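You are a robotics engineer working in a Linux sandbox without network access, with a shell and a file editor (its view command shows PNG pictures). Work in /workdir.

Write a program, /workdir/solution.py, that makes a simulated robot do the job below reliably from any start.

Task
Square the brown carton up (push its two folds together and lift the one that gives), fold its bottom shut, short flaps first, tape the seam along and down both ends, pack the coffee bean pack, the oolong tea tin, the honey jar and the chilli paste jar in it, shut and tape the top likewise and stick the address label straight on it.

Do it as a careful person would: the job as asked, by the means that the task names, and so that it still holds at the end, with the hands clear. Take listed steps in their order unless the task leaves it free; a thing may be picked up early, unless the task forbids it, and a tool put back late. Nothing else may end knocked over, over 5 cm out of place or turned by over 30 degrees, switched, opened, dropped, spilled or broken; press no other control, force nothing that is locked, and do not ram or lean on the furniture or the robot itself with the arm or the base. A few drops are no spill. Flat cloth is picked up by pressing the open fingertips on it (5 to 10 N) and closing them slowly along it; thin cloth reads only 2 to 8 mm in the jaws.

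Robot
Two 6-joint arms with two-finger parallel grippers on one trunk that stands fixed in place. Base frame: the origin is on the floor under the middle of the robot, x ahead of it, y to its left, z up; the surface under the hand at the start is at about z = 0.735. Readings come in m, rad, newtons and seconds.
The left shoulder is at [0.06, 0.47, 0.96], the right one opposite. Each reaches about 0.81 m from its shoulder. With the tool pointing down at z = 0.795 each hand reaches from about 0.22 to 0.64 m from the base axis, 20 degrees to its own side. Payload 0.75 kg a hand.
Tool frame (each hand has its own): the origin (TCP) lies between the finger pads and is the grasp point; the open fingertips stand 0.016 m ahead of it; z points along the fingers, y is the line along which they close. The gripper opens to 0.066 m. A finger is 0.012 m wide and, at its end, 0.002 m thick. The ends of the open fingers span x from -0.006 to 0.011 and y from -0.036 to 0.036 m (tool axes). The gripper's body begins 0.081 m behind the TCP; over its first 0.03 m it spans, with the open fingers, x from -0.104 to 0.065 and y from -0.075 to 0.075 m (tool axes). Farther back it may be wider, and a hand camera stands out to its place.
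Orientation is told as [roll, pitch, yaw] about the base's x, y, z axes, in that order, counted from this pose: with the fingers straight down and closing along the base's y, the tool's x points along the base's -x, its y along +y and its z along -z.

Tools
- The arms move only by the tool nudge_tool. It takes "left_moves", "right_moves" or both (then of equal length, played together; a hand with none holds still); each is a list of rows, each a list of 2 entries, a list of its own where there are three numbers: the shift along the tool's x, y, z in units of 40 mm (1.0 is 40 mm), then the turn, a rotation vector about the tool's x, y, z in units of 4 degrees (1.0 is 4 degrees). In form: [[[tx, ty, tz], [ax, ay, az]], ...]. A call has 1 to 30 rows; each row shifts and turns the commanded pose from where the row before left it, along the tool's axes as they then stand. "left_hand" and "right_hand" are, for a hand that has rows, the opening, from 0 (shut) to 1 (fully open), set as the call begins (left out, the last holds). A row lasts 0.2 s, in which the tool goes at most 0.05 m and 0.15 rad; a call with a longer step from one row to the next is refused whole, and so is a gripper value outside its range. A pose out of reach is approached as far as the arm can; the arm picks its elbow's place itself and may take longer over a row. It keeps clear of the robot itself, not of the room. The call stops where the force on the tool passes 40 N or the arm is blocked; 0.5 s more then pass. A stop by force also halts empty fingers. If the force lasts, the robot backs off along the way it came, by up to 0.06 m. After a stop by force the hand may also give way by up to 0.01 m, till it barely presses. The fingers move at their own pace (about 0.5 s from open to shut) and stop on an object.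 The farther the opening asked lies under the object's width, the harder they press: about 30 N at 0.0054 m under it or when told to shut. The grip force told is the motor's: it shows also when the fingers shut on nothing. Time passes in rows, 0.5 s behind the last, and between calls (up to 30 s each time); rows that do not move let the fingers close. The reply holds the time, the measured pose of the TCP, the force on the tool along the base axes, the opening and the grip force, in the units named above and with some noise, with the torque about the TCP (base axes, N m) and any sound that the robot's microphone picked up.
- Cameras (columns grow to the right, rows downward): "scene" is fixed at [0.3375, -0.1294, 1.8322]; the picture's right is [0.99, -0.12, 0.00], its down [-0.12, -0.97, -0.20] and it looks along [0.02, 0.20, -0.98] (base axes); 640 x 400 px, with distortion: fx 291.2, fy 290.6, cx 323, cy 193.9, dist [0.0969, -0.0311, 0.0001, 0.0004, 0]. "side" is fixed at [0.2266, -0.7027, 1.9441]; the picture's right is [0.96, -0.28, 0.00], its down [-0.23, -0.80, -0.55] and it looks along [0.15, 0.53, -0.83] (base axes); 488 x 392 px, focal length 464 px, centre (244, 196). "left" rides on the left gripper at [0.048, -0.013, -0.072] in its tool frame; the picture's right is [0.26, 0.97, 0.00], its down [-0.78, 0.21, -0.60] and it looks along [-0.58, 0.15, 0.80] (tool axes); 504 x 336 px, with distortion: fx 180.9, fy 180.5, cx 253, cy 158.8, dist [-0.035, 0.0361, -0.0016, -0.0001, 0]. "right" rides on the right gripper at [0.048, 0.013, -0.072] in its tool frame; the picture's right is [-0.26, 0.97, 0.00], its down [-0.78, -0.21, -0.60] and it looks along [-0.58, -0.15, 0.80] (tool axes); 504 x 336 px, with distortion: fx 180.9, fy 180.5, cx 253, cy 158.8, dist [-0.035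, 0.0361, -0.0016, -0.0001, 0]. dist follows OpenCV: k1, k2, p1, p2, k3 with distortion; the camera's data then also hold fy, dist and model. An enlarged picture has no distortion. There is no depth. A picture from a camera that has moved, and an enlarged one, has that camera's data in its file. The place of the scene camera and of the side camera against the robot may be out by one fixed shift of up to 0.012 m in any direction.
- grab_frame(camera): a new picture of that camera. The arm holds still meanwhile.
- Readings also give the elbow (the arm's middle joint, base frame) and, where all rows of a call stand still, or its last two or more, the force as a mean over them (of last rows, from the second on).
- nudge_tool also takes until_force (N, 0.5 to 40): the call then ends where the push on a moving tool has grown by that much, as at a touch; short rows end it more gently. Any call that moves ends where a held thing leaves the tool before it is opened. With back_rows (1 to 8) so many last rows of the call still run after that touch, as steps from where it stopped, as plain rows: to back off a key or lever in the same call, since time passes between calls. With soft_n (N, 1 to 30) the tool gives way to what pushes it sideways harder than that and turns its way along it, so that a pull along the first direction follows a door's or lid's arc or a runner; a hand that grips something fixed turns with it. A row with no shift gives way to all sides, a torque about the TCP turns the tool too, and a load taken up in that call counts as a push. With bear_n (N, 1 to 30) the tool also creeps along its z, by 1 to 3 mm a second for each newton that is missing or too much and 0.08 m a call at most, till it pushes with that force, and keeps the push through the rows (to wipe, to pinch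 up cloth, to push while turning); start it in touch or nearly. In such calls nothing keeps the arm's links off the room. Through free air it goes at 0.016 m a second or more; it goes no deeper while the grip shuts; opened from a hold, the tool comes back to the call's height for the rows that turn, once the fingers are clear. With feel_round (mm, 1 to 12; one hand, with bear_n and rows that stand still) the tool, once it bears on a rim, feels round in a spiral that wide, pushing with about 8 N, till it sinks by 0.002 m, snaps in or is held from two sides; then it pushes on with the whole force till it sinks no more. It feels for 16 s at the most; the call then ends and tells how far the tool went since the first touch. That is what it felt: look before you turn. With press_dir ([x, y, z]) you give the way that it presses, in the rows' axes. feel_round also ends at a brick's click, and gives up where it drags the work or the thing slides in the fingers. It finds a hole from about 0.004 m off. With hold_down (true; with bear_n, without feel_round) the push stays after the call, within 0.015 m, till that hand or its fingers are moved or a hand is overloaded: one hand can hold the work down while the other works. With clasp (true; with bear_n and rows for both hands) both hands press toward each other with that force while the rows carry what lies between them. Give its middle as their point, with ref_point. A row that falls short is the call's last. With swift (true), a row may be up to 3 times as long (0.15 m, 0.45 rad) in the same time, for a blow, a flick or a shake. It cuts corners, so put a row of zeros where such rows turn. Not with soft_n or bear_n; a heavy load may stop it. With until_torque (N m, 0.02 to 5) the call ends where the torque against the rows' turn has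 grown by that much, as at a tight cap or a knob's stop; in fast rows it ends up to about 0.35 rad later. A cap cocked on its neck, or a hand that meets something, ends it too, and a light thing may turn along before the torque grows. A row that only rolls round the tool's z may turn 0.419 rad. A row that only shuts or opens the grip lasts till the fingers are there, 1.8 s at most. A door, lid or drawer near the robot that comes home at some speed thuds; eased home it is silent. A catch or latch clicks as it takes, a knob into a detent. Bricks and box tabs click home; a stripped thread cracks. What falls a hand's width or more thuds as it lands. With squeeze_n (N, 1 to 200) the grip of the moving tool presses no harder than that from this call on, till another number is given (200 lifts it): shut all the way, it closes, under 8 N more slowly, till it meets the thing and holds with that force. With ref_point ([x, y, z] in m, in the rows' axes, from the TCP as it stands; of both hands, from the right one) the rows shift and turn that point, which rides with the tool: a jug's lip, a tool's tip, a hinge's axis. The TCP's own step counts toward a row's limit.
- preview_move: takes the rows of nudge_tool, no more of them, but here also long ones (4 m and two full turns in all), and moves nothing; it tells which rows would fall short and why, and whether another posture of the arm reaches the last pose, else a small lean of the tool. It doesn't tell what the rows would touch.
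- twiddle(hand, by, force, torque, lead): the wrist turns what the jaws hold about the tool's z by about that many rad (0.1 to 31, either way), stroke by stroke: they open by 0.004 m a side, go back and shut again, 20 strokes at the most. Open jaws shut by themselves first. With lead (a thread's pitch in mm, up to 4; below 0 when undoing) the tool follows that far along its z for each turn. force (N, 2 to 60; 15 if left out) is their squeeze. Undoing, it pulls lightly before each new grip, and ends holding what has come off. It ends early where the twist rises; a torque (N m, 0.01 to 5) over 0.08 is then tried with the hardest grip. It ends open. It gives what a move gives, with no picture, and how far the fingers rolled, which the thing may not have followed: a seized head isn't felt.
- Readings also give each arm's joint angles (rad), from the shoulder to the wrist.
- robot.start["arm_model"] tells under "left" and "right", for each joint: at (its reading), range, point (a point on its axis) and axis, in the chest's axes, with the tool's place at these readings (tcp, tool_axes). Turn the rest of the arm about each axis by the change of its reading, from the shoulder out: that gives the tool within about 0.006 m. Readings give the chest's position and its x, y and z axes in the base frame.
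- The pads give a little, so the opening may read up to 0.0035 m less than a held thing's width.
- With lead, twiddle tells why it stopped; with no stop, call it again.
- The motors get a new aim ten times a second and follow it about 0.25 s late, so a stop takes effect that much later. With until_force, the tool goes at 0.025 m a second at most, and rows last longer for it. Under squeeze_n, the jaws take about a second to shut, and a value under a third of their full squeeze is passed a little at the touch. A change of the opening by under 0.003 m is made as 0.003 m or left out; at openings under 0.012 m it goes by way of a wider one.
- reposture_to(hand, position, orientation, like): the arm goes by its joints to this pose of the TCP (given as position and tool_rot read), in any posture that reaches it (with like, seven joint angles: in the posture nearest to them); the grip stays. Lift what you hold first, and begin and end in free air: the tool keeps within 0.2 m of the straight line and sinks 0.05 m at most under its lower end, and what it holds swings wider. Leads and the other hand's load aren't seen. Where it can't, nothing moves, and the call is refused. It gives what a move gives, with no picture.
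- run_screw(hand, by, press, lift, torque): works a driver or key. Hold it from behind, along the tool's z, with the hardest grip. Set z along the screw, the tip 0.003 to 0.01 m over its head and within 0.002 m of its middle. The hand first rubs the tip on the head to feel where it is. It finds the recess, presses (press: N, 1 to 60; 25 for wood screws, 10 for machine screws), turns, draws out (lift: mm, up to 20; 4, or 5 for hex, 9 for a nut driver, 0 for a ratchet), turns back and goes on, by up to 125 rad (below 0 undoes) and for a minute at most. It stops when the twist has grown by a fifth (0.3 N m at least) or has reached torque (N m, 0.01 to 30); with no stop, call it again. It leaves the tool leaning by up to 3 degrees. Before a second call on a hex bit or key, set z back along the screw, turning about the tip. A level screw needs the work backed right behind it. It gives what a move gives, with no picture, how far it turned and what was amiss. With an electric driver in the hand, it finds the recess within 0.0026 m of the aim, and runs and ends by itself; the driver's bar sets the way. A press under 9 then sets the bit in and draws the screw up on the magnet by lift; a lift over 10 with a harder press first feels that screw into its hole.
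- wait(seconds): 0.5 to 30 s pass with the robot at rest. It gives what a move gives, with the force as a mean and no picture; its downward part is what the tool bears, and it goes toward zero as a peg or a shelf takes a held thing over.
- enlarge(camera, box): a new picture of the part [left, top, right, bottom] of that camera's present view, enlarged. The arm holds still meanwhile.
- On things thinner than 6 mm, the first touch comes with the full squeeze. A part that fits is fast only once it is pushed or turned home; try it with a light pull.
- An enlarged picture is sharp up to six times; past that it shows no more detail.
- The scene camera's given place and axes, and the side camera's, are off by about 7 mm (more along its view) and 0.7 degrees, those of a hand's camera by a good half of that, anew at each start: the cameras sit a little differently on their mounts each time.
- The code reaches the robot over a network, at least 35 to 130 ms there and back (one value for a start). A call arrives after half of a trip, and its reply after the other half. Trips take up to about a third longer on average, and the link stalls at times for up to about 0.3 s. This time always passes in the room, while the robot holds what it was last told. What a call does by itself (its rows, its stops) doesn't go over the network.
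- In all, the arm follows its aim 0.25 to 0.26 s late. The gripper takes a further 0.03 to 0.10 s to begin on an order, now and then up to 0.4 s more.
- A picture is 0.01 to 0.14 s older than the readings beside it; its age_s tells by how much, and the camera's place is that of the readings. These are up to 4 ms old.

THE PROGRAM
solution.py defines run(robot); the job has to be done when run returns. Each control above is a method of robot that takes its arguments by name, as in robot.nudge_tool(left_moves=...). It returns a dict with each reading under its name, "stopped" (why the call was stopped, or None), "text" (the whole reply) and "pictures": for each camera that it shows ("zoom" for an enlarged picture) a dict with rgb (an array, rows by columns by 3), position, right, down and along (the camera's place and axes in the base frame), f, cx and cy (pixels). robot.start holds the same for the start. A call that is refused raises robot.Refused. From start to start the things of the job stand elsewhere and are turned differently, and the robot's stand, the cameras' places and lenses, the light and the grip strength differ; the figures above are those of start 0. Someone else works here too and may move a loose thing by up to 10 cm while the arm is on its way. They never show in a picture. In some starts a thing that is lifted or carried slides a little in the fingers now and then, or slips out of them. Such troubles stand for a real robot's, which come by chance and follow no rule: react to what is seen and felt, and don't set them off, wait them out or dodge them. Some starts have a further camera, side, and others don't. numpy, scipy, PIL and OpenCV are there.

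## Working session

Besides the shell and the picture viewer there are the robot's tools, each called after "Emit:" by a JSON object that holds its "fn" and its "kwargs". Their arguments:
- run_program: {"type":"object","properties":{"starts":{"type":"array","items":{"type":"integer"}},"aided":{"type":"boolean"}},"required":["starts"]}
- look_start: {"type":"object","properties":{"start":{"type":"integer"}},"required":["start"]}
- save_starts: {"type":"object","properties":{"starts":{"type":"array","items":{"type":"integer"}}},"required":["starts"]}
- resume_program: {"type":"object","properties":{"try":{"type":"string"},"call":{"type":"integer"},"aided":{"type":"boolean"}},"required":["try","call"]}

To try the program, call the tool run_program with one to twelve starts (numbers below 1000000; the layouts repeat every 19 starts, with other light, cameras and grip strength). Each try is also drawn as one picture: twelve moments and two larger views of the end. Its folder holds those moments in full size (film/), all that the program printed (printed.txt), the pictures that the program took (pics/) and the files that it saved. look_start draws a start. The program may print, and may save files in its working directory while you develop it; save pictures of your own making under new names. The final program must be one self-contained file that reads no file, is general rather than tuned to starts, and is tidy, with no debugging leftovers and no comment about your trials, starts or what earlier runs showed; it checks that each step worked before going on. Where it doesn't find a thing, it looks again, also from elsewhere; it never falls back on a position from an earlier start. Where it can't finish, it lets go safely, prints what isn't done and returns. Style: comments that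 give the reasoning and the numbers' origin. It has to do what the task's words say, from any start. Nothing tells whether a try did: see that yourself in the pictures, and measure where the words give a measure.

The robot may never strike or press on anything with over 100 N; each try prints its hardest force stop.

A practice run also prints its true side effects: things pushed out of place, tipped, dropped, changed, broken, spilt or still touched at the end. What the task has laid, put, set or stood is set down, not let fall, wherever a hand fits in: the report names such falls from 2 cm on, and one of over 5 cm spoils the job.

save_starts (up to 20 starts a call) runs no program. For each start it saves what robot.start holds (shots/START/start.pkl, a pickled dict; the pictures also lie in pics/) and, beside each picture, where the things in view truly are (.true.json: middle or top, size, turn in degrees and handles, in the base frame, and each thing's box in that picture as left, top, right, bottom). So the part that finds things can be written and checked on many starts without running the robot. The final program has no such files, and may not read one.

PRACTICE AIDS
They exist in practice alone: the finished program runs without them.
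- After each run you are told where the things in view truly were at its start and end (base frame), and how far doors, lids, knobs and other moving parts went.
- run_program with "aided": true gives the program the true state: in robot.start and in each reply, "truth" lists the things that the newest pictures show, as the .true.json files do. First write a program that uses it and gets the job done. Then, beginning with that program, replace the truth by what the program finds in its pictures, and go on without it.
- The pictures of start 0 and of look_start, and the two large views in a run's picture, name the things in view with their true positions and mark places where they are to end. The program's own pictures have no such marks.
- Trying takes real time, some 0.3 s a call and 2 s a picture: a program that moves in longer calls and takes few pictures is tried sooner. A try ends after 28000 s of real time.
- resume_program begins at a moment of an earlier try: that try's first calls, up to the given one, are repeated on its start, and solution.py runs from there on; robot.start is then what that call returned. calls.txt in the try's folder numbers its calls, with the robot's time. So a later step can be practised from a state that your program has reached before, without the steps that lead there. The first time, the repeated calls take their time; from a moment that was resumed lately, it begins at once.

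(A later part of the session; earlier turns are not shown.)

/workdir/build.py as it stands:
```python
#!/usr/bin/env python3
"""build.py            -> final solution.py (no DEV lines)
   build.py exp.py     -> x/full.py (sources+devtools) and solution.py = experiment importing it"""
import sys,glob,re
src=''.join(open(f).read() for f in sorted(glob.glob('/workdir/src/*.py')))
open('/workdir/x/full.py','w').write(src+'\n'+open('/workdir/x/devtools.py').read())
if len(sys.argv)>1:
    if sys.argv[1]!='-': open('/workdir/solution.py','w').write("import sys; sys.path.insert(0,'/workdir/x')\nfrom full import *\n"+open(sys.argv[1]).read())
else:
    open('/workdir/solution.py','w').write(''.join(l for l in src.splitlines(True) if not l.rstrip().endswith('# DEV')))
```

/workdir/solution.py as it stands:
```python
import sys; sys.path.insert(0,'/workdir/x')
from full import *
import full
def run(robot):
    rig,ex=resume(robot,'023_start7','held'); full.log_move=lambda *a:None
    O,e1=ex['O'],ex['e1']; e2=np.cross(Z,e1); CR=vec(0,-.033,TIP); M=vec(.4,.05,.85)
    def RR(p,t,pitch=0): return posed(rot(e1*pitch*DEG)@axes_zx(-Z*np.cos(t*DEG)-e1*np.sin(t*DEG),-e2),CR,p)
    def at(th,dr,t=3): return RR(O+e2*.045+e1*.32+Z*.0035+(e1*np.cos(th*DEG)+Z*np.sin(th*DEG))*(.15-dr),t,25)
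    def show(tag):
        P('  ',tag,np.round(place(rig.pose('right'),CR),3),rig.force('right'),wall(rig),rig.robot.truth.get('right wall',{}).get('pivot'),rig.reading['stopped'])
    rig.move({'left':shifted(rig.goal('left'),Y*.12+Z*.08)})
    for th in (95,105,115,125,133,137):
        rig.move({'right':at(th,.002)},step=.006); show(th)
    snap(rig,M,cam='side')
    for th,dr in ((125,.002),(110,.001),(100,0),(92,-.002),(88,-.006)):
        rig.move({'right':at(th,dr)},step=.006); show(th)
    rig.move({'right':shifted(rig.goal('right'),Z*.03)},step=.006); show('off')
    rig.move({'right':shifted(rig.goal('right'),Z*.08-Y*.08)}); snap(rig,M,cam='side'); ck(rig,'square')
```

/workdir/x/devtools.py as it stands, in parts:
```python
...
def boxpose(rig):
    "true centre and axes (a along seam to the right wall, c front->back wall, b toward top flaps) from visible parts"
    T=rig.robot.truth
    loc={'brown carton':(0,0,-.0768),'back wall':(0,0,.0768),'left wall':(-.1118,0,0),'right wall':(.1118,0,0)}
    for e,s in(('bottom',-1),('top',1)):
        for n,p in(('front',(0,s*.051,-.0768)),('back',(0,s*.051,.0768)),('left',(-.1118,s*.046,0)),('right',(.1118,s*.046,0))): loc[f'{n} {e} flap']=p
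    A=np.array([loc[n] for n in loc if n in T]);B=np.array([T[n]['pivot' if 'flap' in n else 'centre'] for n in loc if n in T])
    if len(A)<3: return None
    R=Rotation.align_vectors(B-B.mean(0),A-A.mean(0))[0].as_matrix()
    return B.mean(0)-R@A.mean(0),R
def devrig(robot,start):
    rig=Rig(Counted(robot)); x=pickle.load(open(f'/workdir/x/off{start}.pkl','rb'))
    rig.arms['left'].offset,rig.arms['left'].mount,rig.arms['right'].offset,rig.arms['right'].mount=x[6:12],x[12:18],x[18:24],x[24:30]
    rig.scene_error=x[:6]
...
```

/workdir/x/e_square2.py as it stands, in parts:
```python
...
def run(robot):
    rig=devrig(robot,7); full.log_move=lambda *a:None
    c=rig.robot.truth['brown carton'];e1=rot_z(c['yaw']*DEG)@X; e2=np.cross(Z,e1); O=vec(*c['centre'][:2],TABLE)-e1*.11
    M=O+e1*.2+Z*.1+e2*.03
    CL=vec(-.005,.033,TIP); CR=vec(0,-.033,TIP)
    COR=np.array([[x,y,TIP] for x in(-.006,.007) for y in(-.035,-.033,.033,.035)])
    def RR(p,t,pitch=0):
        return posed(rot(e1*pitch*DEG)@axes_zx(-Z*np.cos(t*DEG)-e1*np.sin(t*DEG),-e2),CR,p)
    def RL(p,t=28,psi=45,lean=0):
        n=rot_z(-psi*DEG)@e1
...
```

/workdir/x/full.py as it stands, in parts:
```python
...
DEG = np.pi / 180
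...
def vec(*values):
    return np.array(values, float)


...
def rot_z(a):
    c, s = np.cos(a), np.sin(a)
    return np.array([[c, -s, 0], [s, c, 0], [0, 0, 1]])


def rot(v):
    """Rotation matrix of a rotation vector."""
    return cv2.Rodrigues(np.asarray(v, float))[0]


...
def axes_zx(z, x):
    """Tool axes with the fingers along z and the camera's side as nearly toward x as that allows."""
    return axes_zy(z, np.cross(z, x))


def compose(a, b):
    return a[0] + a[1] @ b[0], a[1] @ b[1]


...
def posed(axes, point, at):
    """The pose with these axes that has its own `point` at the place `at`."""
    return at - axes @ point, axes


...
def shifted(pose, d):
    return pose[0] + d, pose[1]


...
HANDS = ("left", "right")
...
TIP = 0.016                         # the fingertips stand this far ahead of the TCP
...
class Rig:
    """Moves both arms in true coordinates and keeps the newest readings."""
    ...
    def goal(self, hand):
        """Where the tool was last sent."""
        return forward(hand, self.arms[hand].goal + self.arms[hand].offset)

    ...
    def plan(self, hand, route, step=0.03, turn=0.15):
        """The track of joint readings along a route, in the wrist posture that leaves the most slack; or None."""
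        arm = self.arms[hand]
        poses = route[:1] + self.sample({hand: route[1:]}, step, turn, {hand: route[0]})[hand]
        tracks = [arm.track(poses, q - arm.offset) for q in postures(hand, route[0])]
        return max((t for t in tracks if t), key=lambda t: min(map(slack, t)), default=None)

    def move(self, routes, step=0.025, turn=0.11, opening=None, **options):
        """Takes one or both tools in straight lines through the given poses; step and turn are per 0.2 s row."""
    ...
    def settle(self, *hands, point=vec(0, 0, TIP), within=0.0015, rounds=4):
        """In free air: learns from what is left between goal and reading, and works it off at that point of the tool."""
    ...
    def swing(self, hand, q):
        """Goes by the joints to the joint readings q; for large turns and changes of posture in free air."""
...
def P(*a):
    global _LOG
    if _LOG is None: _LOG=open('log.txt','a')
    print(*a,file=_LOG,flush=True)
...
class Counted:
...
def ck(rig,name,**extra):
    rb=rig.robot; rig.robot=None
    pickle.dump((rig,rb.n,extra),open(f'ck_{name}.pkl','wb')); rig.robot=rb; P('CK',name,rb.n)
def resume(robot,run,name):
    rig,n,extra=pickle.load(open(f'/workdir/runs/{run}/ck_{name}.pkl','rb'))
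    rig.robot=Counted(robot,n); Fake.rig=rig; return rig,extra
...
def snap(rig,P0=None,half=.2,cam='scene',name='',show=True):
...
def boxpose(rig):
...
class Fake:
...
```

```bash
cd /workdir && C=200 ./L 2 500
```

```text
/workdir/runs/027_start7
   95 [ 0.402 -0.066  0.892] [-3.3 -4.4  7.4] 94.0 [0.403, -0.08, 0.738] None
   105 [ 0.402 -0.04   0.888] [-2.8 -3.7  6.7] 104.3 [0.403, -0.08, 0.738] None
   115 [ 0.402 -0.015  0.879] [-4.5 -2.9  5.3] 114.4 [0.403, -0.08, 0.738] None
   125 [0.402 0.01  0.865] [-2.4 -2.9  4.1] 125.4 [0.403, -0.08, 0.738] None
   133 [0.404 0.023 0.85 ] [-4.  -5.8  3.9] 135.0 [0.404, -0.087, 0.738] None
   137 [0.407 0.029 0.849] [-5.1 -8.4  9.2] 135.0 [0.407, -0.08, 0.738] None
   ANG s00_ bbf=0 btf=0 bw=45 fbf=0 ftf=0 lbf=0 lw=135 rbf=-0 rtf=0 rw=135 [([0.405, 0.03, 0.737], -89.0, 0)]
   125 [0.405 0.006 0.862] [3.3 8.2 1.2] 127.8 [0.406, -0.089, 0.738] None
   110 [ 0.405 -0.029  0.881] [3.5 6.3 0.6] 112.7 [0.406, -0.089, 0.738] None
   100 [ 0.406 -0.055  0.889] [3.6 5.6 1. ] 102.2 [0.406, -0.089, 0.738] None
   92 [ 0.406 -0.075  0.892] [2.8 4.3 1.3] 94.3 [0.406, -0.089, 0.739] None
   88 [ 0.404 -0.087  0.893] [ 2.5  4.2 -0.4] 89.8 [0.406, -0.089, 0.738] None
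   off [ 0.403 -0.087  0.921] [ 0.6  0.2 -2. ] 83.9 [0.405, -0.089, 0.738] None
   ANG s01_ bbf=0 btf=0 bw=96 lbf=0 ltf=0 lw=84 rbf=-0 rtf=0 rw=84 [([0.403, 0.021, 0.737], -89.0, 0), ([0.419, -0.198, 0.764], 1.0, 0)]
CK square 42
```

```bash
cd /workdir && cp e1.py x/e_overbend.py
cat > e1.py <<'E'
import full
def run(robot):
    rig,ex=resume(robot,'027_start7','square')
    C=vec(.4035,.013,.8135); e1=rot_z(-89*DEG)@X; R0=np.c_[e1,np.cross(Z,e1),Z]
    def clasp(s,gap,al=45,d0=-50,off=vec(0,-.005,.012),k=1):
        d=vec(0,np.sin(d0*DEG),np.cos(d0*DEG)); z=-s*X*np.cos(al*DEG)-d*np.sin(al*DEG)
        return posed(axes_zx(z,k*(s*X-d)),vec(0,0,TIP),X*s*(.1135+.0065*np.sin(al*DEG)+gap)+off)
    def box(a,at): return at,rot(-e1*a*DEG)@R0
    def route(gap,*w): return {h:[compose(box(*k),clasp(s,gap)) for k in w] for h,s in(('left',-1),('right',1))}
    E=vec(.42,.02,.862)
    path=[(0,C),(0,C+Z*.03),(15,C+Z*.07),(30,C+Z*.09),(45,E+Z*.045),(60,E+Z*.045),(75,E+Z*.035),(90,E+Z*.015)]
    for h in HANDS:
        pre=shifted(route(.02,(0,C))[h][0],Z*.12)
        t=rig.plan(h,[pre]+route(0,*path)[h]); P(h,min(map(slack,t)))
        rig.swing(h,t[0])
    rig.move(route(.012,(0,C)),opening={h:.06 for h in HANDS}); rig.settle(*HANDS)
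    rig.move(route(-.008,(0,C)),step=.005); snap(rig,C,cam='side')
    rig.move(route(-.008,*path[1:5]),step=.012,turn=.07); snap(rig,C,cam='side'); P(boxpose(rig))
    rig.move(route(-.008,*path[5:]),step=.012,turn=.07); snap(rig,C,cam='side'); P(boxpose(rig))
    rig.move(route(-.008,(90,E-Z*.002)),step=.004); rig.move(route(.015,(90,E)),step=.006)
    snap(rig,C,cam='side'); P(boxpose(rig)); ck(rig,'up')
    # short flaps
    def push(s,a,r=.055,al=60):
        hinge=E+e1*s*.11+Z*.046; u=Z*np.cos(a*DEG)-e1*s*np.sin(a*DEG); n=Z*np.sin(a*DEG)+e1*s*np.cos(a*DEG)
        z=-s*e1*np.cos(al*DEG)-Z*np.sin(al*DEG)
        return posed(axes_zx(z,s*e1-Z),vec(0,0,TIP),hinge+u*r+n*.007)
    def both(*w): return {h:[push(s,*k) for k in w] for h,s in(('left',-1),('right',1))}
    rig.move(both((-20,.06,45)),opening={h:.0 for h in HANDS}); rig.settle(*HANDS)
    rig.move(both((0,.055,45),(30,.055,45),(60,.055,50),(90,.055,55)),step=.008); snap(rig,C,cam='side')
    rig.move(both((60,.055,50),(30,.055,45)),step=.008); snap(rig,C,cam='side')
    rig.move(both((60,.055,50),(90,.055,60),(110,.05,70)),step=.008); snap(rig,C,cam='side')
    rig.move(both((125,.045,75),(137,.04,78)),step=.006); snap(rig,C,cam='side')
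    rig.move(both((110,.05,70),(90,.055,60),(50,.06,50)),step=.008); snap(rig,C,cam='side'); P(boxpose(rig)); ck(rig,'short')
E
./build.py e1.py && ./dry 7; grep -E "^(left|right)" /tmp/dry/log.txt
```

```text
full.Trouble: the right arm cannot reach along the way it needs
TRACK FAIL left 9 20 [0.393  0.1422 0.9057] z [ 0.4179 -0.6999 -0.5792] q [ 0.6502  0.1752  2.2342  2.109   0.3907 -3.1217] from [0.6856 0.2415 2.3032 2.6174 0.4977 2.584 ]
TRACK FAIL right 9 20 [ 0.3975 -0.1165  0.9057] z [ 0.3932  0.7141 -0.5792] q [ 0.6985  0.2314  2.1557  1.9591  0.4112 -3.0791] from [0.7316 0.2913 2.2253 2.4975 0.5032 2.5946]
TRACK FAIL right 2 4 [ 0.4213 -0.0571  0.9013] z [-0.0041  0.2334 -0.9724] q [ 0.8065  0.6261  1.197  -3.0178 -1.1009  2.2596] from [ 0.8048  0.622   1.2013 -2.9958 -1.0838  2.249 ]
left 0.23319067351783682
right 0.18071359561460212
```

```bash
cd /workdir && cat >> x/devtools.py <<'E'
def enter(rig,hand,*options,up=vec(0,0,.1),leave=None):
    "swing to above the best option's first pose; returns that option"
    env=os.environ.pop('DRY',None)
    ts=[(rig.plan(hand,[shifted(o[0],up)]+o),o) for o in options]
    if env: os.environ['DRY']=env
    sc=[round(min(map(slack,t)),2) if t else None for t,o in ts]; P('enter',hand,sc)
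    t,o=max((x for x in ts if x[0]),key=lambda x:min(map(slack,x[0])))
    if leave is not None: rig.move({hand:shifted(rig.goal(hand),leave)})
    rig.swing(hand,t[0]); return o
E
python3 - <<'E'
s=open('e1.py').read()
s=s.replace("def push(s,a,r=.055,al=60):","K={}\n    def push(s,a,r=.055,al=60):").replace("axes_zx(z,s*e1-Z),vec(0,0,TIP),hinge","axes_zx(z,K.get(s,1)*(s*e1-Z)),vec(0,0,TIP),hinge")
s=s.replace("    rig.move(both((-20","""    for h,s in(('left',-1),('right',1)):
        o=[]
        for k in(1,-1): K[s]=k; o.append(both((-20,.06,45),(90,.055,55),(137,.04,78))[h])
        K[s]=1 if enter(rig,h,*o,up=Z*.06+e1*s*.03,leave=Z*.1+e1*s*.05) is o[0] else -1
    rig.move(both((-20""")
open('e1.py','w').write(s)
E
./build.py e1.py && ./dry 7; grep -E "^(left|right|enter)" /tmp/dry/log.txt
```

```text
TRACK FAIL left 9 20 [0.393  0.1422 0.9057] z [ 0.4179 -0.6999 -0.5792] q [ 0.6502  0.1752  2.2342  2.109   0.3907 -3.1217] from [0.6856 0.2415 2.3032 2.6174 0.4977 2.584 ]
TRACK FAIL right 9 20 [ 0.3975 -0.1165  0.9057] z [ 0.3932  0.7141 -0.5792] q [ 0.6985  0.2314  2.1557  1.9591  0.4112 -3.0791] from [0.7316 0.2913 2.2253 2.4975 0.5032 2.5946]
dry ok, rows 107
left 0.23319067351783682
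right 0.18071359561460212
enter left [0.7, 0.7]
enter right [0.59, 0.59]
```

Emit:
{"fn": "resume_program", "kwargs": {"try": "027_start7", "call": 42, "aided": true}}

```text
start 7: the program ran to its end; ended at 101 s after 30 calls; force stops 0; side effects: none; picture: runs/028_start7/film.png
truly, at the start (base frame, m): brown carton middle [0.361, 0.13, 0.737], turned -91.0 degrees; coffee bean pack middle [0.369, 0.528, 0.779], turned -28.0 degrees; brown carton inside top [0.316, 0.131, 0.813], turned -91.0 degrees; oolong tea tin middle [0.449, 0.486, 0.776], turned -28.0 degrees; honey jar middle [0.327, 0.449, 0.771], turned -28.0 degrees; chilli paste jar middle [0.406, 0.406, 0.765], turned -28.0 degrees; address label middle [0.394, -0.356, 0.81], turned -90.0 degrees; label feeder middle [0.42, -0.356, 0.772], turned -90.0 degrees; red tape gun middle [0.419, -0.195, 0.764], turned 4.0 degrees; flat produce tray middle [0.388, 0.467, 0.742], turned -28.0 degrees; brown carton left bottom flap middle [0.276, 0.166, 0.743], turned to 0.0 degrees (shut 90.0, open 0.0); brown carton left wall middle [0.361, 0.165, 0.743], turned to 2.0 degrees (shut 90.0, open 0.0); brown carton front bottom flap middle [0.272, 0.131, 0.737], turned to 0.0 degrees (shut 90.0, open 0.0)
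truly, at the end (base frame, m): brown carton middle [0.393, 0.054, 0.737], turned -93.0 degrees; coffee bean pack middle [0.369, 0.528, 0.779], turned -28.0 degrees; oolong tea tin middle [0.449, 0.486, 0.776], turned -28.0 degrees; honey jar middle [0.327, 0.449, 0.771], turned -28.0 degrees; chilli paste jar middle [0.406, 0.406, 0.765], turned -28.0 degrees; address label middle [0.394, -0.356, 0.81], turned -90.0 degrees; brown carton back wall middle [0.389, -0.035, 0.861], turned to 126.6 degrees (shut 90.0, open 0.0); brown carton back top flap middle [0.478, -0.039, 0.861], turned to 0.4 degrees (shut 90.0, open 0.0); brown carton back bottom flap middle [0.3, -0.032, 0.861], turned to 0.0 degrees (shut 90.0, open 0.0); brown carton left wall middle [0.396, 0.121, 0.8], turned to 53.4 degrees (shut 90.0, open 0.0); brown carton right wall middle [0.386, -0.102, 0.798], turned to 53.4 degrees (shut 90.0, open 0.0); brown carton left top flap middle [0.481, 0.117, 0.8], turned to 0.0 degrees (shut 90.0, open 0.0); brown carton right top flap middle [0.471, -0.106, 0.798], turned to 0.2 degrees (shut 90.0, open 0.0); brown carton left bottom flap middle [0.311, 0.124, 0.8], turned to 0.0 degrees (shut 90.0, open 0.0); brown carton right bottom flap middle [0.301, -0.098, 0.798], turned to 0.3 degrees (shut 90.0, open 0.0); red tape gun middle [0.419, -0.198, 0.764], turned 1.0 degrees
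truly, parts that move: brown carton left bottom flap turns from 90 (shut) to 0 (open) degrees: 0 at the start, 0 to 0 on the way, 0 at the end; brown carton left wall turns from 90 (shut) to 0 (open) degrees: 2 at the start, 2 to 135 on the way, 53.4 at the end; brown carton front bottom flap turns from 90 (shut) to 0 (open) degrees: 0 at the start, 0 to 0.4 on the way, 0.3 at the end; brown carton back wall turns from 90 (shut) to 0 (open) degrees: 94.3 at the start, 45 to 141.2 on the way, 126.6 at the end; brown carton right wall turns from 90 (shut) to 0 (open) degrees: 85.7 at the start, 38.8 to 135 on the way, 53.4 at the end; brown carton back bottom flap turns from 90 (shut) to 0 (open) degrees: 0 at the start, 0 to 0 on the way, 0 at the end; brown carton right bottom flap turns from 90 (shut) to 0 (open) degrees: -0 at the start, -0 to 0.3 on the way, 0.3 at the end; brown carton back top flap turns from 90 (shut) to 0 (open) degrees: 0 at the start, 0 to 0.4 on the way, 0.4 at the end
```

```bash
cd /workdir && C=130 N=90 ./L 4 420
```

```text
/workdir/runs/028_start7
left 0.23319067351783682
#43 t=56.5 l [0.387 0.162 0.953] e[-2 -1 -2] r[ 0.2  0.  -0.1] F[ 0.2 -0.3  1.4] w0.0659 0.1 q[ 0.67  0.02  2.36 -0.57 -0.35 -0.58
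right 0.18071359561460212
#44 t=58.9 r [ 0.392 -0.137  0.953] e[-2 -1 -1] r[-0.5 -0.3  0.5] F[ 2.4  3.3 -1.6] w0.0659 0.1 q[ 0.71  0.07  2.29 -0.69 -0.3  -0
#45 t=60.5 l [0.387 0.154 0.833] e[-1  0  0] r[ 0.2  0.1 -0.2] F[-0.8  1.7  2.3] w0.0599 0.0 q[ 0.69  0.43  2.37 -0.26 -0.74 -0.92
#45 t=60.5 r [ 0.392 -0.129  0.833] e[-3  0  2] r[-0.1 -0.2  0.4] F[-0.7 -1.8  2.4] w0.0599 0.1 q[ 0.74  0.46  2.3  -0.35 -0.66 -0
#46 t=61.5 r [ 0.392 -0.129  0.833] e[2 0 0] r[ 0.4  0.  -0.6] F[-2.6  0.1  1. ] w0.0599 0.0 q[ 0.73  0.47  2.29 -0.34 -0.67 -0.94
#47 t=62.5 r [ 0.392 -0.129  0.833] e[ 1 -1 -1] r[ 0.1 -0.  -0.3] F[ 1.4  1.3 -3.5] w0.0599 0.1 q[ 0.73  0.47  2.3  -0.34 -0.66 -0
#48 t=64.0 l [0.388 0.134 0.833] e[ 3  5 -3] r[0.4 0.2 1.1] F[-1.5  7.6  2.1] w0.0599 0.0 q[ 0.73  0.45  2.33 -0.18 -0.71 -0.95]
#48 t=64.0 r [ 0.392 -0.109  0.833] e[ 4 -6 -4] r[-0.4  0.2 -0.8] F[-2.1 -7.1  0.4] w0.0599 0.1 q[ 0.77  0.49  2.25 -0.29 -0.63 -0
   ANG s00_ bbf=0 bw=95 fbf=0 lbf=0 ltf=0 lw=85 rbf=0 rtf=0 rw=85 [([0.409, 0.014, 0.741], -86.0, 2), ([0.419, -0.198, 0.764], 1.0
#50 t=67.7 l [0.422 0.141 0.93 ] e[-2 -1 -2] r[-0.3  0.5 -0.2] F[-3.3  2.  -1.4] w0.0599 0.0 q[ 0.5   0.28  1.86 -2.11 -0.75  1.39
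#50 t=67.7 r [ 0.426 -0.101  0.93 ] e[-2 -1 -2] r[-0.4 -0.   0.3] F[-2.4 -1.9  0.1] w0.0599 0.1 q[ 0.58  0.36  1.74 -2.25 -0.71  1
   ANG s01_ bbf=0 btf=0 bw=104 lbf=0 ltf=0 lw=76 rbf=0 rtf=0 rw=76 [([0.395, 0.044, 0.737], -93.0, 0), ([0.419, -0.198, 0.764], 1.
(array([0.3941, 0.0233, 0.8111]), array([[-0.059 ,  0.9983, -0.0018],
       [-0.9967, -0.059 , -0.0555],
       [-0.0555, -0.0015,  0.9985]]))
#52 t=70.8 l [0.437 0.142 0.891] e[-2  0 -1] r[-0.1  0.3 -0.3] F[-4.2  2.2  0.5] w0.0599 0.1 q[ 0.39  0.71  1.38 -2.13 -1.4   1.92
#52 t=70.8 r [ 0.441 -0.101  0.891] e[ 0 -3 -2] r[-0.7  0.1  0.4] F[-4.6 -1.8  1.5] w0.0599 0.0 q[ 0.46  0.8   1.22 -2.22 -1.39  1
   ANG s02_ bbf=0 btf=0 bw=132 fbf=0 lbf=0 ltf=0 lw=48 rbf=0 rtf=0 rw=48 [([0.419, -0.198, 0.764], 1.0, 0)]
(array([ 0.3903, -0.007 ,  0.7901]), array([[-0.0779,  0.9967,  0.0237],
       [-0.9845, -0.0732, -0.1597],
       [-0.1574, -0.0358,  0.9869]]))
#54 t=72.5 l [0.437 0.142 0.874] e[-2 -1 -1] r[-0.1  0.6  0.1] F[1.3 0.4 1. ] w0.0599 0.0 q[ 0.38  0.74  1.39 -2.12 -1.38  1.89]
#54 t=72.5 r [ 0.441 -0.101  0.874] e[ 1 -4 -2] r[-0.6 -0.   0. ] F[0.9 0.1 2.4] w0.0599 0.1 q[ 0.46  0.83  1.23 -2.21 -1.36  1.94
#55 t=73.9 l [0.437 0.165 0.876] e[-2 -2 -3] r[-0.3  0.7 -0.3] F[ 5.1 -1.4 -1.6] w0.0599 0.0 q[ 0.34  0.72  1.43 -2.13 -1.4   1.85
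#55 t=73.9 r [ 0.442 -0.124  0.876] e[-1 -2 -2] r[-0.3 -0.1  0.2] F[ 5.3  2.2 -2. ] w0.0599 0.1 q[ 0.42  0.79  1.3  -2.22 -1.37  1
   ANG s03_ bbf=0 btf=0 bw=140 lbf=0 ltf=0 lw=40 rtf=0 rw=40 [([0.393, 0.054, 0.737], -93.0, 0), ([0.419, -0.198, 0.764], 1.0, 0)]
(array([ 0.3915, -0.0123,  0.7784]), array([[-0.0211,  0.9975, -0.067 ],
       [-0.9748, -0.0354, -0.2201],
       [-0.2219,  0.0607,  0.9732]]))
CK up 56
enter left [0.7, 0.7]
#57 t=75.5 l [0.436 0.215 0.976] e[-3 -1 -2] r[-0.3  0.4 -0.4] F[-0.3 -1.5 -2.6] w0.0599 0.0 q[ 0.25  0.51  1.45 -2.19 -1.59  1.96
#58 t=79.7 l [0.417 0.198 1.033] e[-1 -4 -4] r[ 0.1  0.3 -0.4] F[ 3.8 -1.8  0.8] w0.0599 0.1 q[ 0.37  0.1   1.74  0.84  1.15 -1.5 
enter right [0.59, 0.59]
#59 t=81.2 r [ 0.443 -0.174  0.976] e[-1 -2 -1] r[-1.   0.2  0.4] F[ 0.1 -0.3 -3.2] w0.0599 0.1 q[ 0.33  0.59  1.3  -2.27 -1.56  2
#60 t=85.4 r [ 0.423 -0.158  1.033] e[-1 -1 -3] r[-0.7 -0.2  0.2] F[ 3.3  1.2 -0.9] w0.0599 0.1 q[ 0.45  0.18  1.64  0.73  1.17 -1
#61 t=86.7 l [0.417 0.168 0.973] e[ 1 -1 -1] r[0.  0.1 0.2] F[1.  0.6 1.3] w0.0 22.4 q[ 0.43  0.2   1.81  0.92  0.98 -1.59]
#61 t=86.7 r [ 0.423 -0.128  0.973] e[ 2 -3 -3] r[-0.5 -0.5 -0.2] F[ 0.7 -0.4  1.9] w0.0 20.5 q[ 0.51  0.28  1.7   0.81  1.01 -1.5
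#62 t=87.6 r [ 0.423 -0.128  0.973] e[-1  1  0] r[0.  0.4 0. ] F[-2.1 -1.9 -2.1] w0.0 20.8 q[ 0.52  0.28  1.7   0.82  1.02 -1.56]
#63 t=91.3 l [0.419 0.084 0.928] e[-2  0 -1] r[-0.2  0.1 -0.1] F[-3.6  2.7  0.1] w0.0 22.5 q[ 0.66  0.4   1.59  0.67  0.88 -1.25]
#63 t=91.3 r [ 0.421 -0.044  0.928] e[ 0  1 -1] r[-0.1  0.1  0.1] F[-3.5 -3.4 -0.2] w0.0 20.7 q[ 0.72  0.51  1.42  0.54  0.97 -1.2
   ANG s04_ bbf=0 btf=0 bw=127 fbf=0 lbf=0 ltf=0 lw=53 rbf=0 rtf=0 rw=53 [([0.419, -0.198, 0.764], 1.0, 0)]
#65 t=93.5 l [0.418 0.12  0.97 ] e[-1  0 -2] r[ 0.2  0.1 -0.2] F[ 4.1 -1.5  0.1] w0.0 21.8 q[ 0.54  0.27  1.72  0.9   0.93 -1.5 ]
#65 t=93.5 r [ 0.422 -0.08   0.97 ] e[0 0 0] r[-0.3 -0.   0.2] F[ 3.5  2.6 -0.7] w0.0 20.9 q[ 0.62  0.36  1.58  0.78  0.98 -1.45]
   ANG s05_ bbf=0 btf=0 bw=127 fbf=0 lbf=0 ltf=0 lw=53 rbf=0 rtf=0 rw=53 [([0.419, -0.198, 0.764], 1.0, 0)]
#67 t=96.4 l [0.419 0.086 0.913] e[-1  0  0] r[-0.2  0.5 -0.2] F[-3.   7.8  0.5] w0.0 21.9 q[ 0.73  0.49  1.41  0.33  1.06 -0.96]
#67 t=96.4 r [ 0.421 -0.046  0.913] e[ 1 -2  0] r[-0.2  0.1 -0.4] F[-4.1 -8.8 -0.9] w0.0 20.4 q[ 0.79  0.59  1.24  0.22  1.16 -0.9
   ANG s06_ bbf=0 btf=0 bw=127 fbf=0 lbf=0 ltf=0 lw=53 rbf=0 rtf=0 rw=53 [([0.419, -0.198, 0.764], 1.0, 0)]
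#69 t=97.8 l [0.419 0.101 0.899] e[5 5 0] r[-0.1  0.3  0.3] F[-3.   9.5 -0.6] w0.0 22.3 q[ 0.73  0.52  1.38  0.2   1.14 -0.88]
#69 t=97.8 r [ 0.421 -0.061  0.899] e[ 7 -8  0] r[-0.2 -0.2 -0.8] F[-1.6 -9.5 -0.2] w0.0 20.5 q[ 0.79  0.63  1.2   0.1   1.25 -0.8
   ANG s07_ bbf=0 btf=0 bw=127 fbf=0 lbf=0 ltf=0 lw=53 rbf=0 rtf=0 rw=53 [([0.419, -0.198, 0.764], 1.0, 0)]
#71 t=100.7 l [0.419 0.099 0.964] e[-1  1 -3] r[ 0.3  0.1 -0.1] F[ 4.  -3.6  0.2] w0.0 21.7 q[ 0.6   0.32  1.62  0.75  0.93 -1.33]
#71 t=100.7 r [ 0.421 -0.059  0.964] e[-1  0  0] r[-0.2 -0.1  0. ] F[4.  2.9 0.5] w0.0 20.0 q[ 0.68  0.41  1.48  0.64  0.99 -1.29]
   ANG s08_ bbf=0 btf=0 bw=127 fbf=0 lbf=0 ltf=0 lw=53 rbf=0 rtf=0 rw=53 [([0.419, -0.198, 0.764], 1.0, 0)]
(array([0.3904, 0.0024, 0.796 ]), array([[-0.0717,  0.9972,  0.0193],
       [-0.9878, -0.0683, -0.1398],
       [-0.1381, -0.0291,  0.99  ]]))
CK short 72
```

View /workdir/v/m.png

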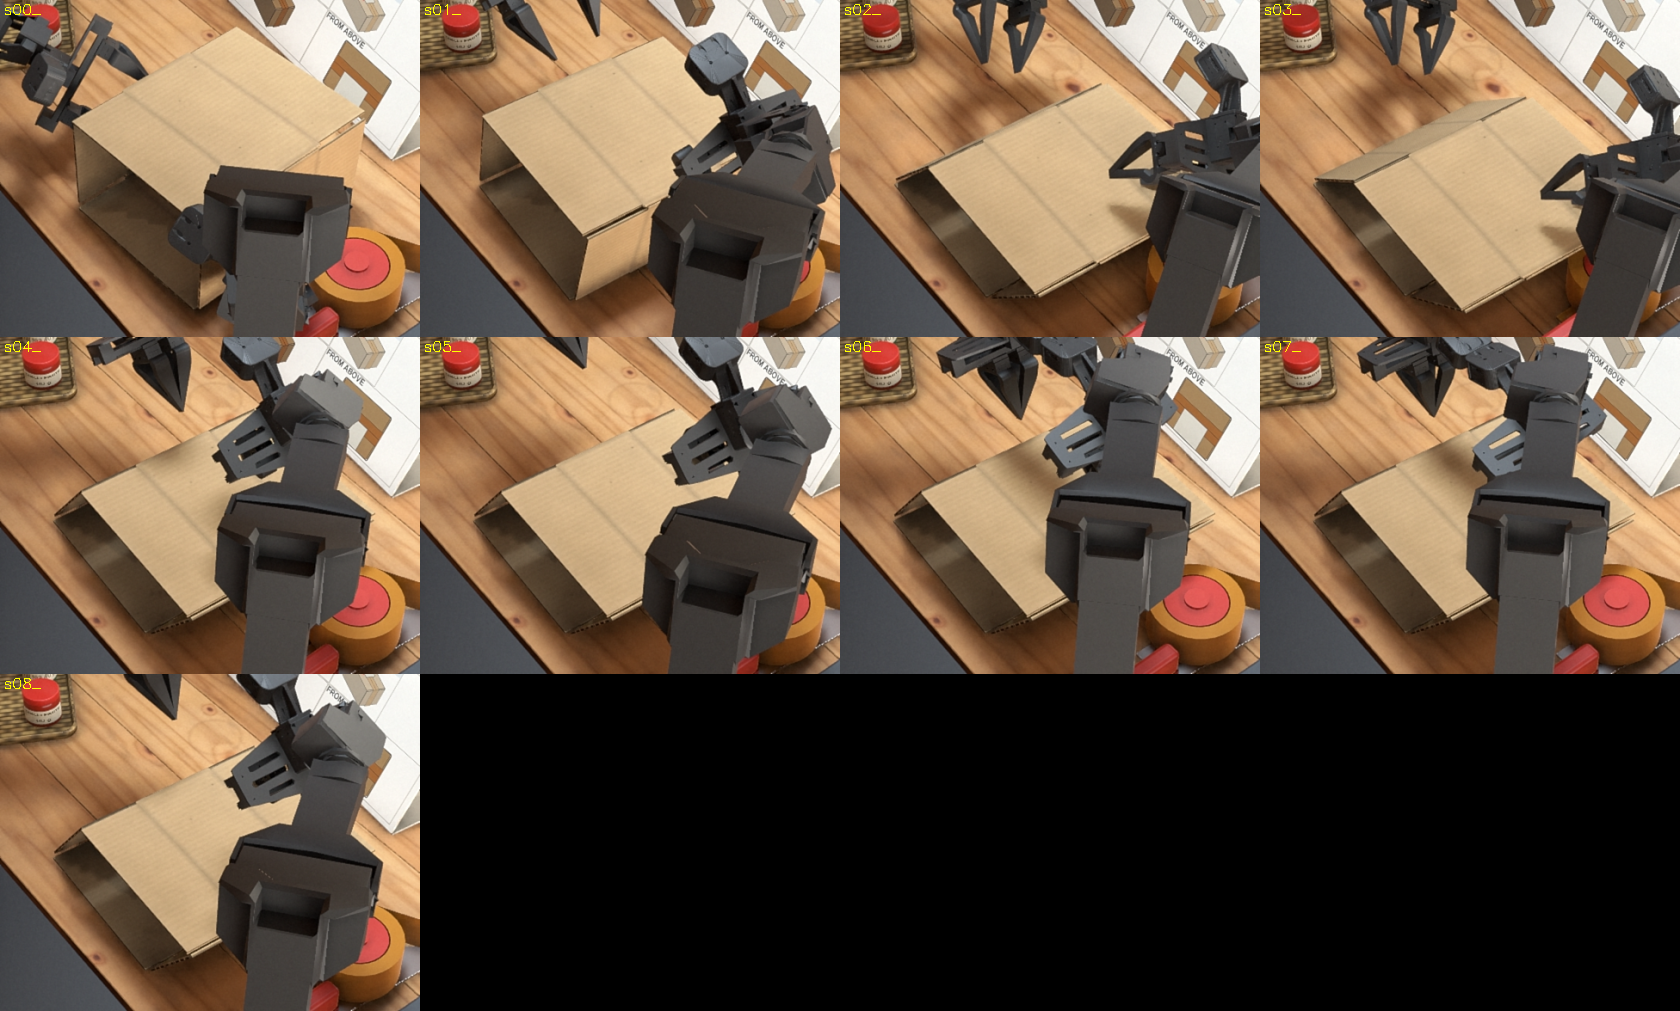

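```bash
cd /workdir && cat > /tmp/s1.py <<'E'
import sys; sys.path.insert(0,'/workdir/x')
from full import *
import full
f=Fake(7); rig=Rig(Counted(f))
e1=-Y; R0=np.c_[e1,X,Z]
def clasp(s,gap,al,d0,k,off=vec(0,-.005,.012)):
    d=vec(0,np.sin(d0*DEG),np.cos(d0*DEG)); z=-s*X*np.cos(al*DEG)-d*np.sin(al*DEG)
    return posed(axes_zx(z,k*(s*X-d)),vec(0,0,TIP),X*s*(.1135+.0065*np.sin(al*DEG)+gap)+off)
def box(a,at): return at,rot(-e1*a*DEG)@R0
for xc,yc in((.38,0),(.44,0),(.38,.15),(.44,.15),(.48,.05)):
  C=vec(xc,yc,.8135);E=vec(xc,yc,.862)
  path=[(0,C),(15,C+Z*.07),(30,C+Z*.09),(45,E+Z*.045),(60,E+Z*.045),(75,E+Z*.035),(90,E)]
  print(xc,yc)
  for al in (20,30,45,55):
    row=[]
    for d0 in(-90,-70,-50,-30,-10):
      r=[]
      for h,s in(('left',-1),('right',1)):
        ts=[rig.plan(h,[compose(box(*p),clasp(s,0,al,d0,k)) for p in path]) for k in(1,-1)]
        r.append(max([min(map(slack,t)) for t in ts if t],default=0))
      row.append('%.2f/%.2f'%tuple(r))
    print('  ',al,*row)
E
python3 /tmp/s1.py
```

```text
0.38 0
   20 0.41/0.41 0.51/0.51 0.58/0.58 0.49/0.49 0.41/0.41
   30 0.29/0.29 0.55/0.55 0.57/0.57 0.47/0.47 0.35/0.35
   45 0.21/0.21 0.22/0.22 0.24/0.24 0.32/0.32 0.23/0.23
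   55 0.00/0.00 0.00/0.00 0.00/0.00 0.00/0.00 0.13/0.13
0.44 0
   20 0.38/0.38 0.46/0.46 0.45/0.45 0.37/0.37 0.29/0.29
   30 0.40/0.40 0.52/0.52 0.45/0.45 0.32/0.32 0.21/0.21
   45 0.26/0.26 0.25/0.25 0.28/0.28 0.20/0.20 0.00/0.00
   55 0.00/0.00 0.00/0.00 0.00/0.00 0.00/0.00 0.00/0.00
0.38 0.15
   20 0.42/0.33 0.52/0.40 0.61/0.41 0.55/0.33 0.46/0.25
   30 0.40/0.33 0.53/0.33 0.59/0.35 0.53/0.27 0.42/0.16
   45 0.34/0.00 0.41/0.00 0.46/0.00 0.47/0.00 0.26/0.00
   55 0.00/0.14 0.27/0.00 0.29/0.00 0.36/0.00 0.15/0.00
0.44 0.15
   20 0.41/0.27 0.49/0.34 0.51/0.27 0.43/0.18 0.35/0.09
   30 0.42/0.29 0.56/0.35 0.52/0.22 0.40/0.07 0.28/0.00
   45 0.41/0.00 0.53/0.00 0.51/0.00 0.33/0.00 0.14/0.00
   55 0.15/0.00 0.32/0.00 0.34/0.00 0.23/0.00 0.00/0.00
0.48 0.05
   20 0.37/0.32 0.44/0.39 0.39/0.31 0.30/0.22 0.22/0.13
   30 0.39/0.34 0.51/0.41 0.38/0.27 0.24/0.12 0.12/0.00
   45 0.37/0.18 0.38/0.19 0.31/0.14 0.09/0.00 0.00/0.00
   55 0.00/0.00 0.00/0.00 0.00/0.00 0.00/0.00 0.00/0.00
```

```bash
cd /workdir && sed -i 's/al=45,d0=-50/al=30,d0=-55/; s/route(-.008/route(-.016/g' e1.py && python3 - <<'E'
s=open('e1.py').read()
s=s.replace("snap(rig,C,cam='side'); P(boxpose(rig))\n    rig.move(route(-.016,*path[5:])","snap(rig,C,cam='side'); P(boxpose(rig))\n    if not os.environ.get('DRY') and boxpose(rig)[0][2]<.86: return\n    rig.move(route(-.016,*path[5:])")
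s=s.replace("    # short flaps","    full.log_move=lambda *a:None")
s=s.replace("""    for h in HANDS:
        pre=shifted(route(.02,(0,C))[h][0],Z*.12)
        t=rig.plan(h,[pre]+route(0,*path)[h]); P(h,min(map(slack,t)))
        rig.swing(h,t[0])
""","""    for h,s in(('left',-1),('right',1)):
        o=[[compose(box(*p),clasp(s,0,k=k)) for p in path] for k in(1,-1)]
        KC[s]=1 if enter(rig,h,*o,up=Z*.12+e1*s*.02) is o[0] else -1
""").replace("clasp(s,gap)) for","clasp(s,gap,k=KC[s])) for").replace("    def box(a","    KC={}\n    def box(a")
open('e1.py','w').write(s)
s=open('x/devtools.py').read()
s=s.replace("    return B.mean(0)-R@A.mean(0),R","    return B.mean(0)-R@A.mean(0),R\ndef pb(rig,tag=''):\n    b=boxpose(rig)\n    if b: P('   BOX',tag,np.round(b[0],4),'a',np.round(b[1][:,0],3),'b',np.round(b[1][:,1],3))")
open('x/devtools.py','w').write(s)
E
sed -i 's/P(boxpose(rig))/pb(rig)/g' e1.py; ./build.py e1.py && ./dry 7; grep -E "^(left|right|enter)" /tmp/dry/log.txt
```

```text
dry ok, rows 111
enter left [0.58, 0.5]
enter right [0.52, 0.52]
enter left [0.7, 0.7]
enter right [0.59, 0.59]
```

Emit:
{"fn": "resume_program", "kwargs": {"try": "027_start7", "call": 42, "aided": true}}

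```text
start 7: the program ran to its end; ended at 69 s after 9 calls; force stops 0; side effects: none; picture: runs/029_start7/film.png
truly, at the start (base frame, m): brown carton middle [0.361, 0.13, 0.737], turned -91.0 degrees; coffee bean pack middle [0.369, 0.528, 0.779], turned -28.0 degrees; brown carton inside top [0.316, 0.131, 0.813], turned -91.0 degrees; oolong tea tin middle [0.449, 0.486, 0.776], turned -28.0 degrees; honey jar middle [0.327, 0.449, 0.771], turned -28.0 degrees; chilli paste jar middle [0.406, 0.406, 0.765], turned -28.0 degrees; address label middle [0.394, -0.356, 0.81], turned -90.0 degrees; label feeder middle [0.42, -0.356, 0.772], turned -90.0 degrees; red tape gun middle [0.419, -0.195, 0.764], turned 4.0 degrees; flat produce tray middle [0.388, 0.467, 0.742], turned -28.0 degrees; brown carton left bottom flap middle [0.276, 0.166, 0.743], turned to 0.0 degrees (shut 90.0, open 0.0); brown carton left wall middle [0.361, 0.165, 0.743], turned to 2.0 degrees (shut 90.0, open 0.0); brown carton front bottom flap middle [0.272, 0.131, 0.737], turned to 0.0 degrees (shut 90.0, open 0.0)
truly, at the end (base frame, m): brown carton middle [0.409, 0.053, 0.737], turned -90.0 degrees; coffee bean pack middle [0.369, 0.528, 0.779], turned -28.0 degrees; oolong tea tin middle [0.449, 0.486, 0.776], turned -28.0 degrees; honey jar middle [0.327, 0.449, 0.771], turned -28.0 degrees; chilli paste jar middle [0.406, 0.406, 0.765], turned -28.0 degrees; address label middle [0.394, -0.356, 0.81], turned -90.0 degrees; brown carton left wall middle [0.409, 0.144, 0.811], turned to 73.8 degrees (shut 90.0, open 0.0); brown carton right wall middle [0.41, -0.08, 0.81], turned to 73.8 degrees (shut 90.0, open 0.0); brown carton back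 wall middle [0.409, 0.011, 0.885], turned to 106.2 degrees (shut 90.0, open 0.0); brown carton left top flap middle [0.494, 0.144, 0.811], turned to -0.0 degrees (shut 90.0, open 0.0); brown carton right top flap middle [0.495, -0.079, 0.81], turned to 0.2 degrees (shut 90.0, open 0.0); brown carton left bottom flap middle [0.324, 0.144, 0.811], turned to -0.0 degrees (shut 90.0, open 0.0); brown carton right bottom flap middle [0.325, -0.08, 0.81], turned to 0.0 degrees (shut 90.0, open 0.0); brown carton back top flap middle [0.498, 0.011, 0.885], turned to 0.1 degrees (shut 90.0, open 0.0); brown carton back bottom flap middle [0.321, 0.011, 0.884], turned to 0.1 degrees (shut 90.0, open 0.0); red tape gun middle [0.419, -0.198, 0.764], turned 1.0 degrees
truly, parts that move: brown carton left bottom flap turns from 90 (shut) to 0 (open) degrees: 0 at the start, 0 to 0 on the way, -0 at the end; brown carton left wall turns from 90 (shut) to 0 (open) degrees: 2 at the start, 2 to 88.5 on the way, 73.8 at the end; brown carton front bottom flap turns from 90 (shut) to 0 (open) degrees: 0 at the start, 0 to 0.4 on the way, 0.4 at the end; brown carton back wall turns from 90 (shut) to 0 (open) degrees: 96.2 at the start, 91.5 to 106.2 on the way, 106.2 at the end; brown carton back bottom flap turns from 90 (shut) to 0 (open) degrees: 0 at the start, 0 to 0.1 on the way, 0.1 at the end; brown carton right wall turns from 90 (shut) to 0 (open) degrees: 83.8 at the start, 73.8 to 88.5 on the way, 73.8 at the end; brown carton right bottom flap turns from 90 (shut) to 0 (open) degrees: -0 at the start, -0 to -0 on the way, 0 at the end; brown carton back top flap turns from 90 (shut) to 0 (open) degrees: 0 at the start, 0 to 0.1 on the way, 0.1 at the end
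```

```bash
cd /workdir && C=110 N=90 ./L 5 330
```

```text
/workdir/runs/029_start7
enter left [0.58, 0.5]
#43 t=56.9 l [0.389 0.163 0.95 ] e[-1 -1 -1] r[ 0.2 -0.   0.2] F[ 0.2 -0.3  1.3] w0.0659 0.1 q[ 0.52  0.14  2.
enter right [0.52, 0.52]
#44 t=59.8 r [ 0.395 -0.138  0.95 ] e[-3  0 -1] r[-0.1 -0.1  0.5] F[0.6 0.7 1.8] w0.0659 0.0 q[ 0.57  0.19  2.
#45 t=61.4 l [0.389 0.155 0.83 ] e[-1  0  0] r[ 0.2  0.2 -0. ] F[-1.4  1.4  2.3] w0.0599 0.0 q[ 0.54  0.57  2.
#45 t=61.4 r [ 0.394 -0.13   0.83 ] e[-2  1  2] r[ 0.1 -0.2  0.1] F[-1.7 -0.6  3. ] w0.0599 0.1 q[ 0.6   0.59 
#46 t=62.4 r [ 0.394 -0.13   0.83 ] e[ 0  0 -2] r[0.  0.3 0. ] F[-1.7 -0.6  1.4] w0.0599 0.1 q[ 0.59  0.6   2.
#47 t=63.3 r [ 0.394 -0.13   0.83 ] e[ 1 -1 -1] r[-0.2  0.1 -0.4] F[ 3.   1.7 -3.9] w0.0599 0.1 q[ 0.59  0.6  
#48 t=65.1 l [0.39  0.127 0.83 ] e[13 14 -2] r[ 0.4 -0.   2.5] F[-6.8 24.4 11.4] w0.0588 0.1 q[ 0.58  0.59  2.
#48 t=65.1 r [ 0.394 -0.102  0.83 ] e[ 13 -16  -1] r[-0.4  0.1 -2.4] F[ -5.2 -24.2   9.2] w0.0592 0.1 q[ 0.62 
   ANG s00_ bbf=0 bw=92 fbf=0 lbf=0 ltf=0 lw=88 rbf=-0 rtf=0 rw=88 [([0.416, 0.011, 0.737], -89.0, 0), ([0.419
#50 t=68.7 l [0.422 0.135 0.927] e[ 1 -1 -2] r[ 0.  -0.1 -0.2] F[-2.9  1.9  1. ] w0.0599 0.0 q[ 0.45  0.34  1.
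#50 t=68.7 r [ 0.426 -0.095  0.927] e[-1 -2 -1] r[-0.3 -0.1  0.3] F[-2.5 -1.3  0.4] w0.0599 0.1 q[ 0.54  0.4  
   ANG s01_ bbf=0 btf=0 bw=106 lbf=-0 ltf=-0 lw=74 rbf=0 rtf=0 rw=74 [([0.409, 0.053, 0.737], -90.0, 0), ([0.4
   BOX  [0.4093 0.0288 0.8102] a [ 0.002 -0.998 -0.064] b [ 1.     0.003 -0.   ]
```

View /workdir/v/m.png

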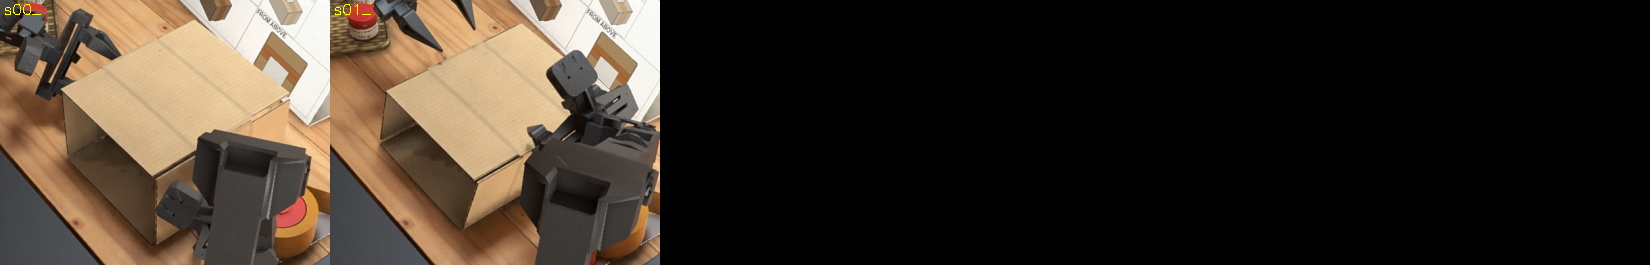

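```bash
cd /workdir && ls runs/029_start7 runs/029_start7/film; tail -12 runs/029_start7/calls.txt | cut -c1-250; grep -A3 "#48" runs/029_start7/log.txt | cut -c1-200
```

```text
runs/029_start7:
calls.txt
film
film.png
log.txt
pics
printed.txt
s00_.json
s00_.png
s01_.json
s01_.png
solution.py

runs/029_start7/film:
00_54s.png
01_54s.png
02_60s.png
03_60s.png
04_60s.png
05_60s.png
06_65s.png
07_65s.png
08_65s.png
09_65s.png
10_69s.png
11_69s.png
40 52.1 s nudge_tool
41 53.8 s nudge_tool
42 53.9 s enlarge
43 56.9 s reposture_to
44 59.8 s reposture_to
45 61.4 s nudge_tool
46 62.4 s nudge_tool
47 63.3 s nudge_tool
48 65.1 s nudge_tool
49 65.1 s enlarge
50 68.7 s nudge_tool
51 68.8 s enlarge
#48 t=65.1 l [0.39  0.127 0.83 ] e[13 14 -2] r[ 0.4 -0.   2.5] F[-6.8 24.4 11.4] w0.0588 0.1 q[ 0.58  0.59  2.28 -0.53 -1.01 -0.87]
#48 t=65.1 r [ 0.394 -0.102  0.83 ] e[ 13 -16  -1] r[-0.4  0.1 -2.4] F[ -5.2 -24.2   9.2] w0.0592 0.1 q[ 0.62  0.61  2.21 -0.63 -0.92 -0.87]
   ANG s00_ bbf=0 bw=92 fbf=0 lbf=0 ltf=0 lw=88 rbf=-0 rtf=0 rw=88 [([0.416, 0.011, 0.737], -89.0, 0), ([0.419, -0.198, 0.764], 1.0, 0)]
#50 t=68.7 l [0.422 0.135 0.927] e[ 1 -1 -2] r[ 0.  -0.1 -0.2] F[-2.9  1.9  1. ] w0.0599 0.0 q[ 0.45  0.34  1.96 -1.63 -0.81  0.83]
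#50 t=68.7 r [ 0.426 -0.095  0.927] e[-1 -2 -1] r[-0.3 -0.1  0.3] F[-2.5 -1.3  0.4] w0.0599 0.1 q[ 0.54  0.4   1.86 -1.74 -0.74  0.87]
```

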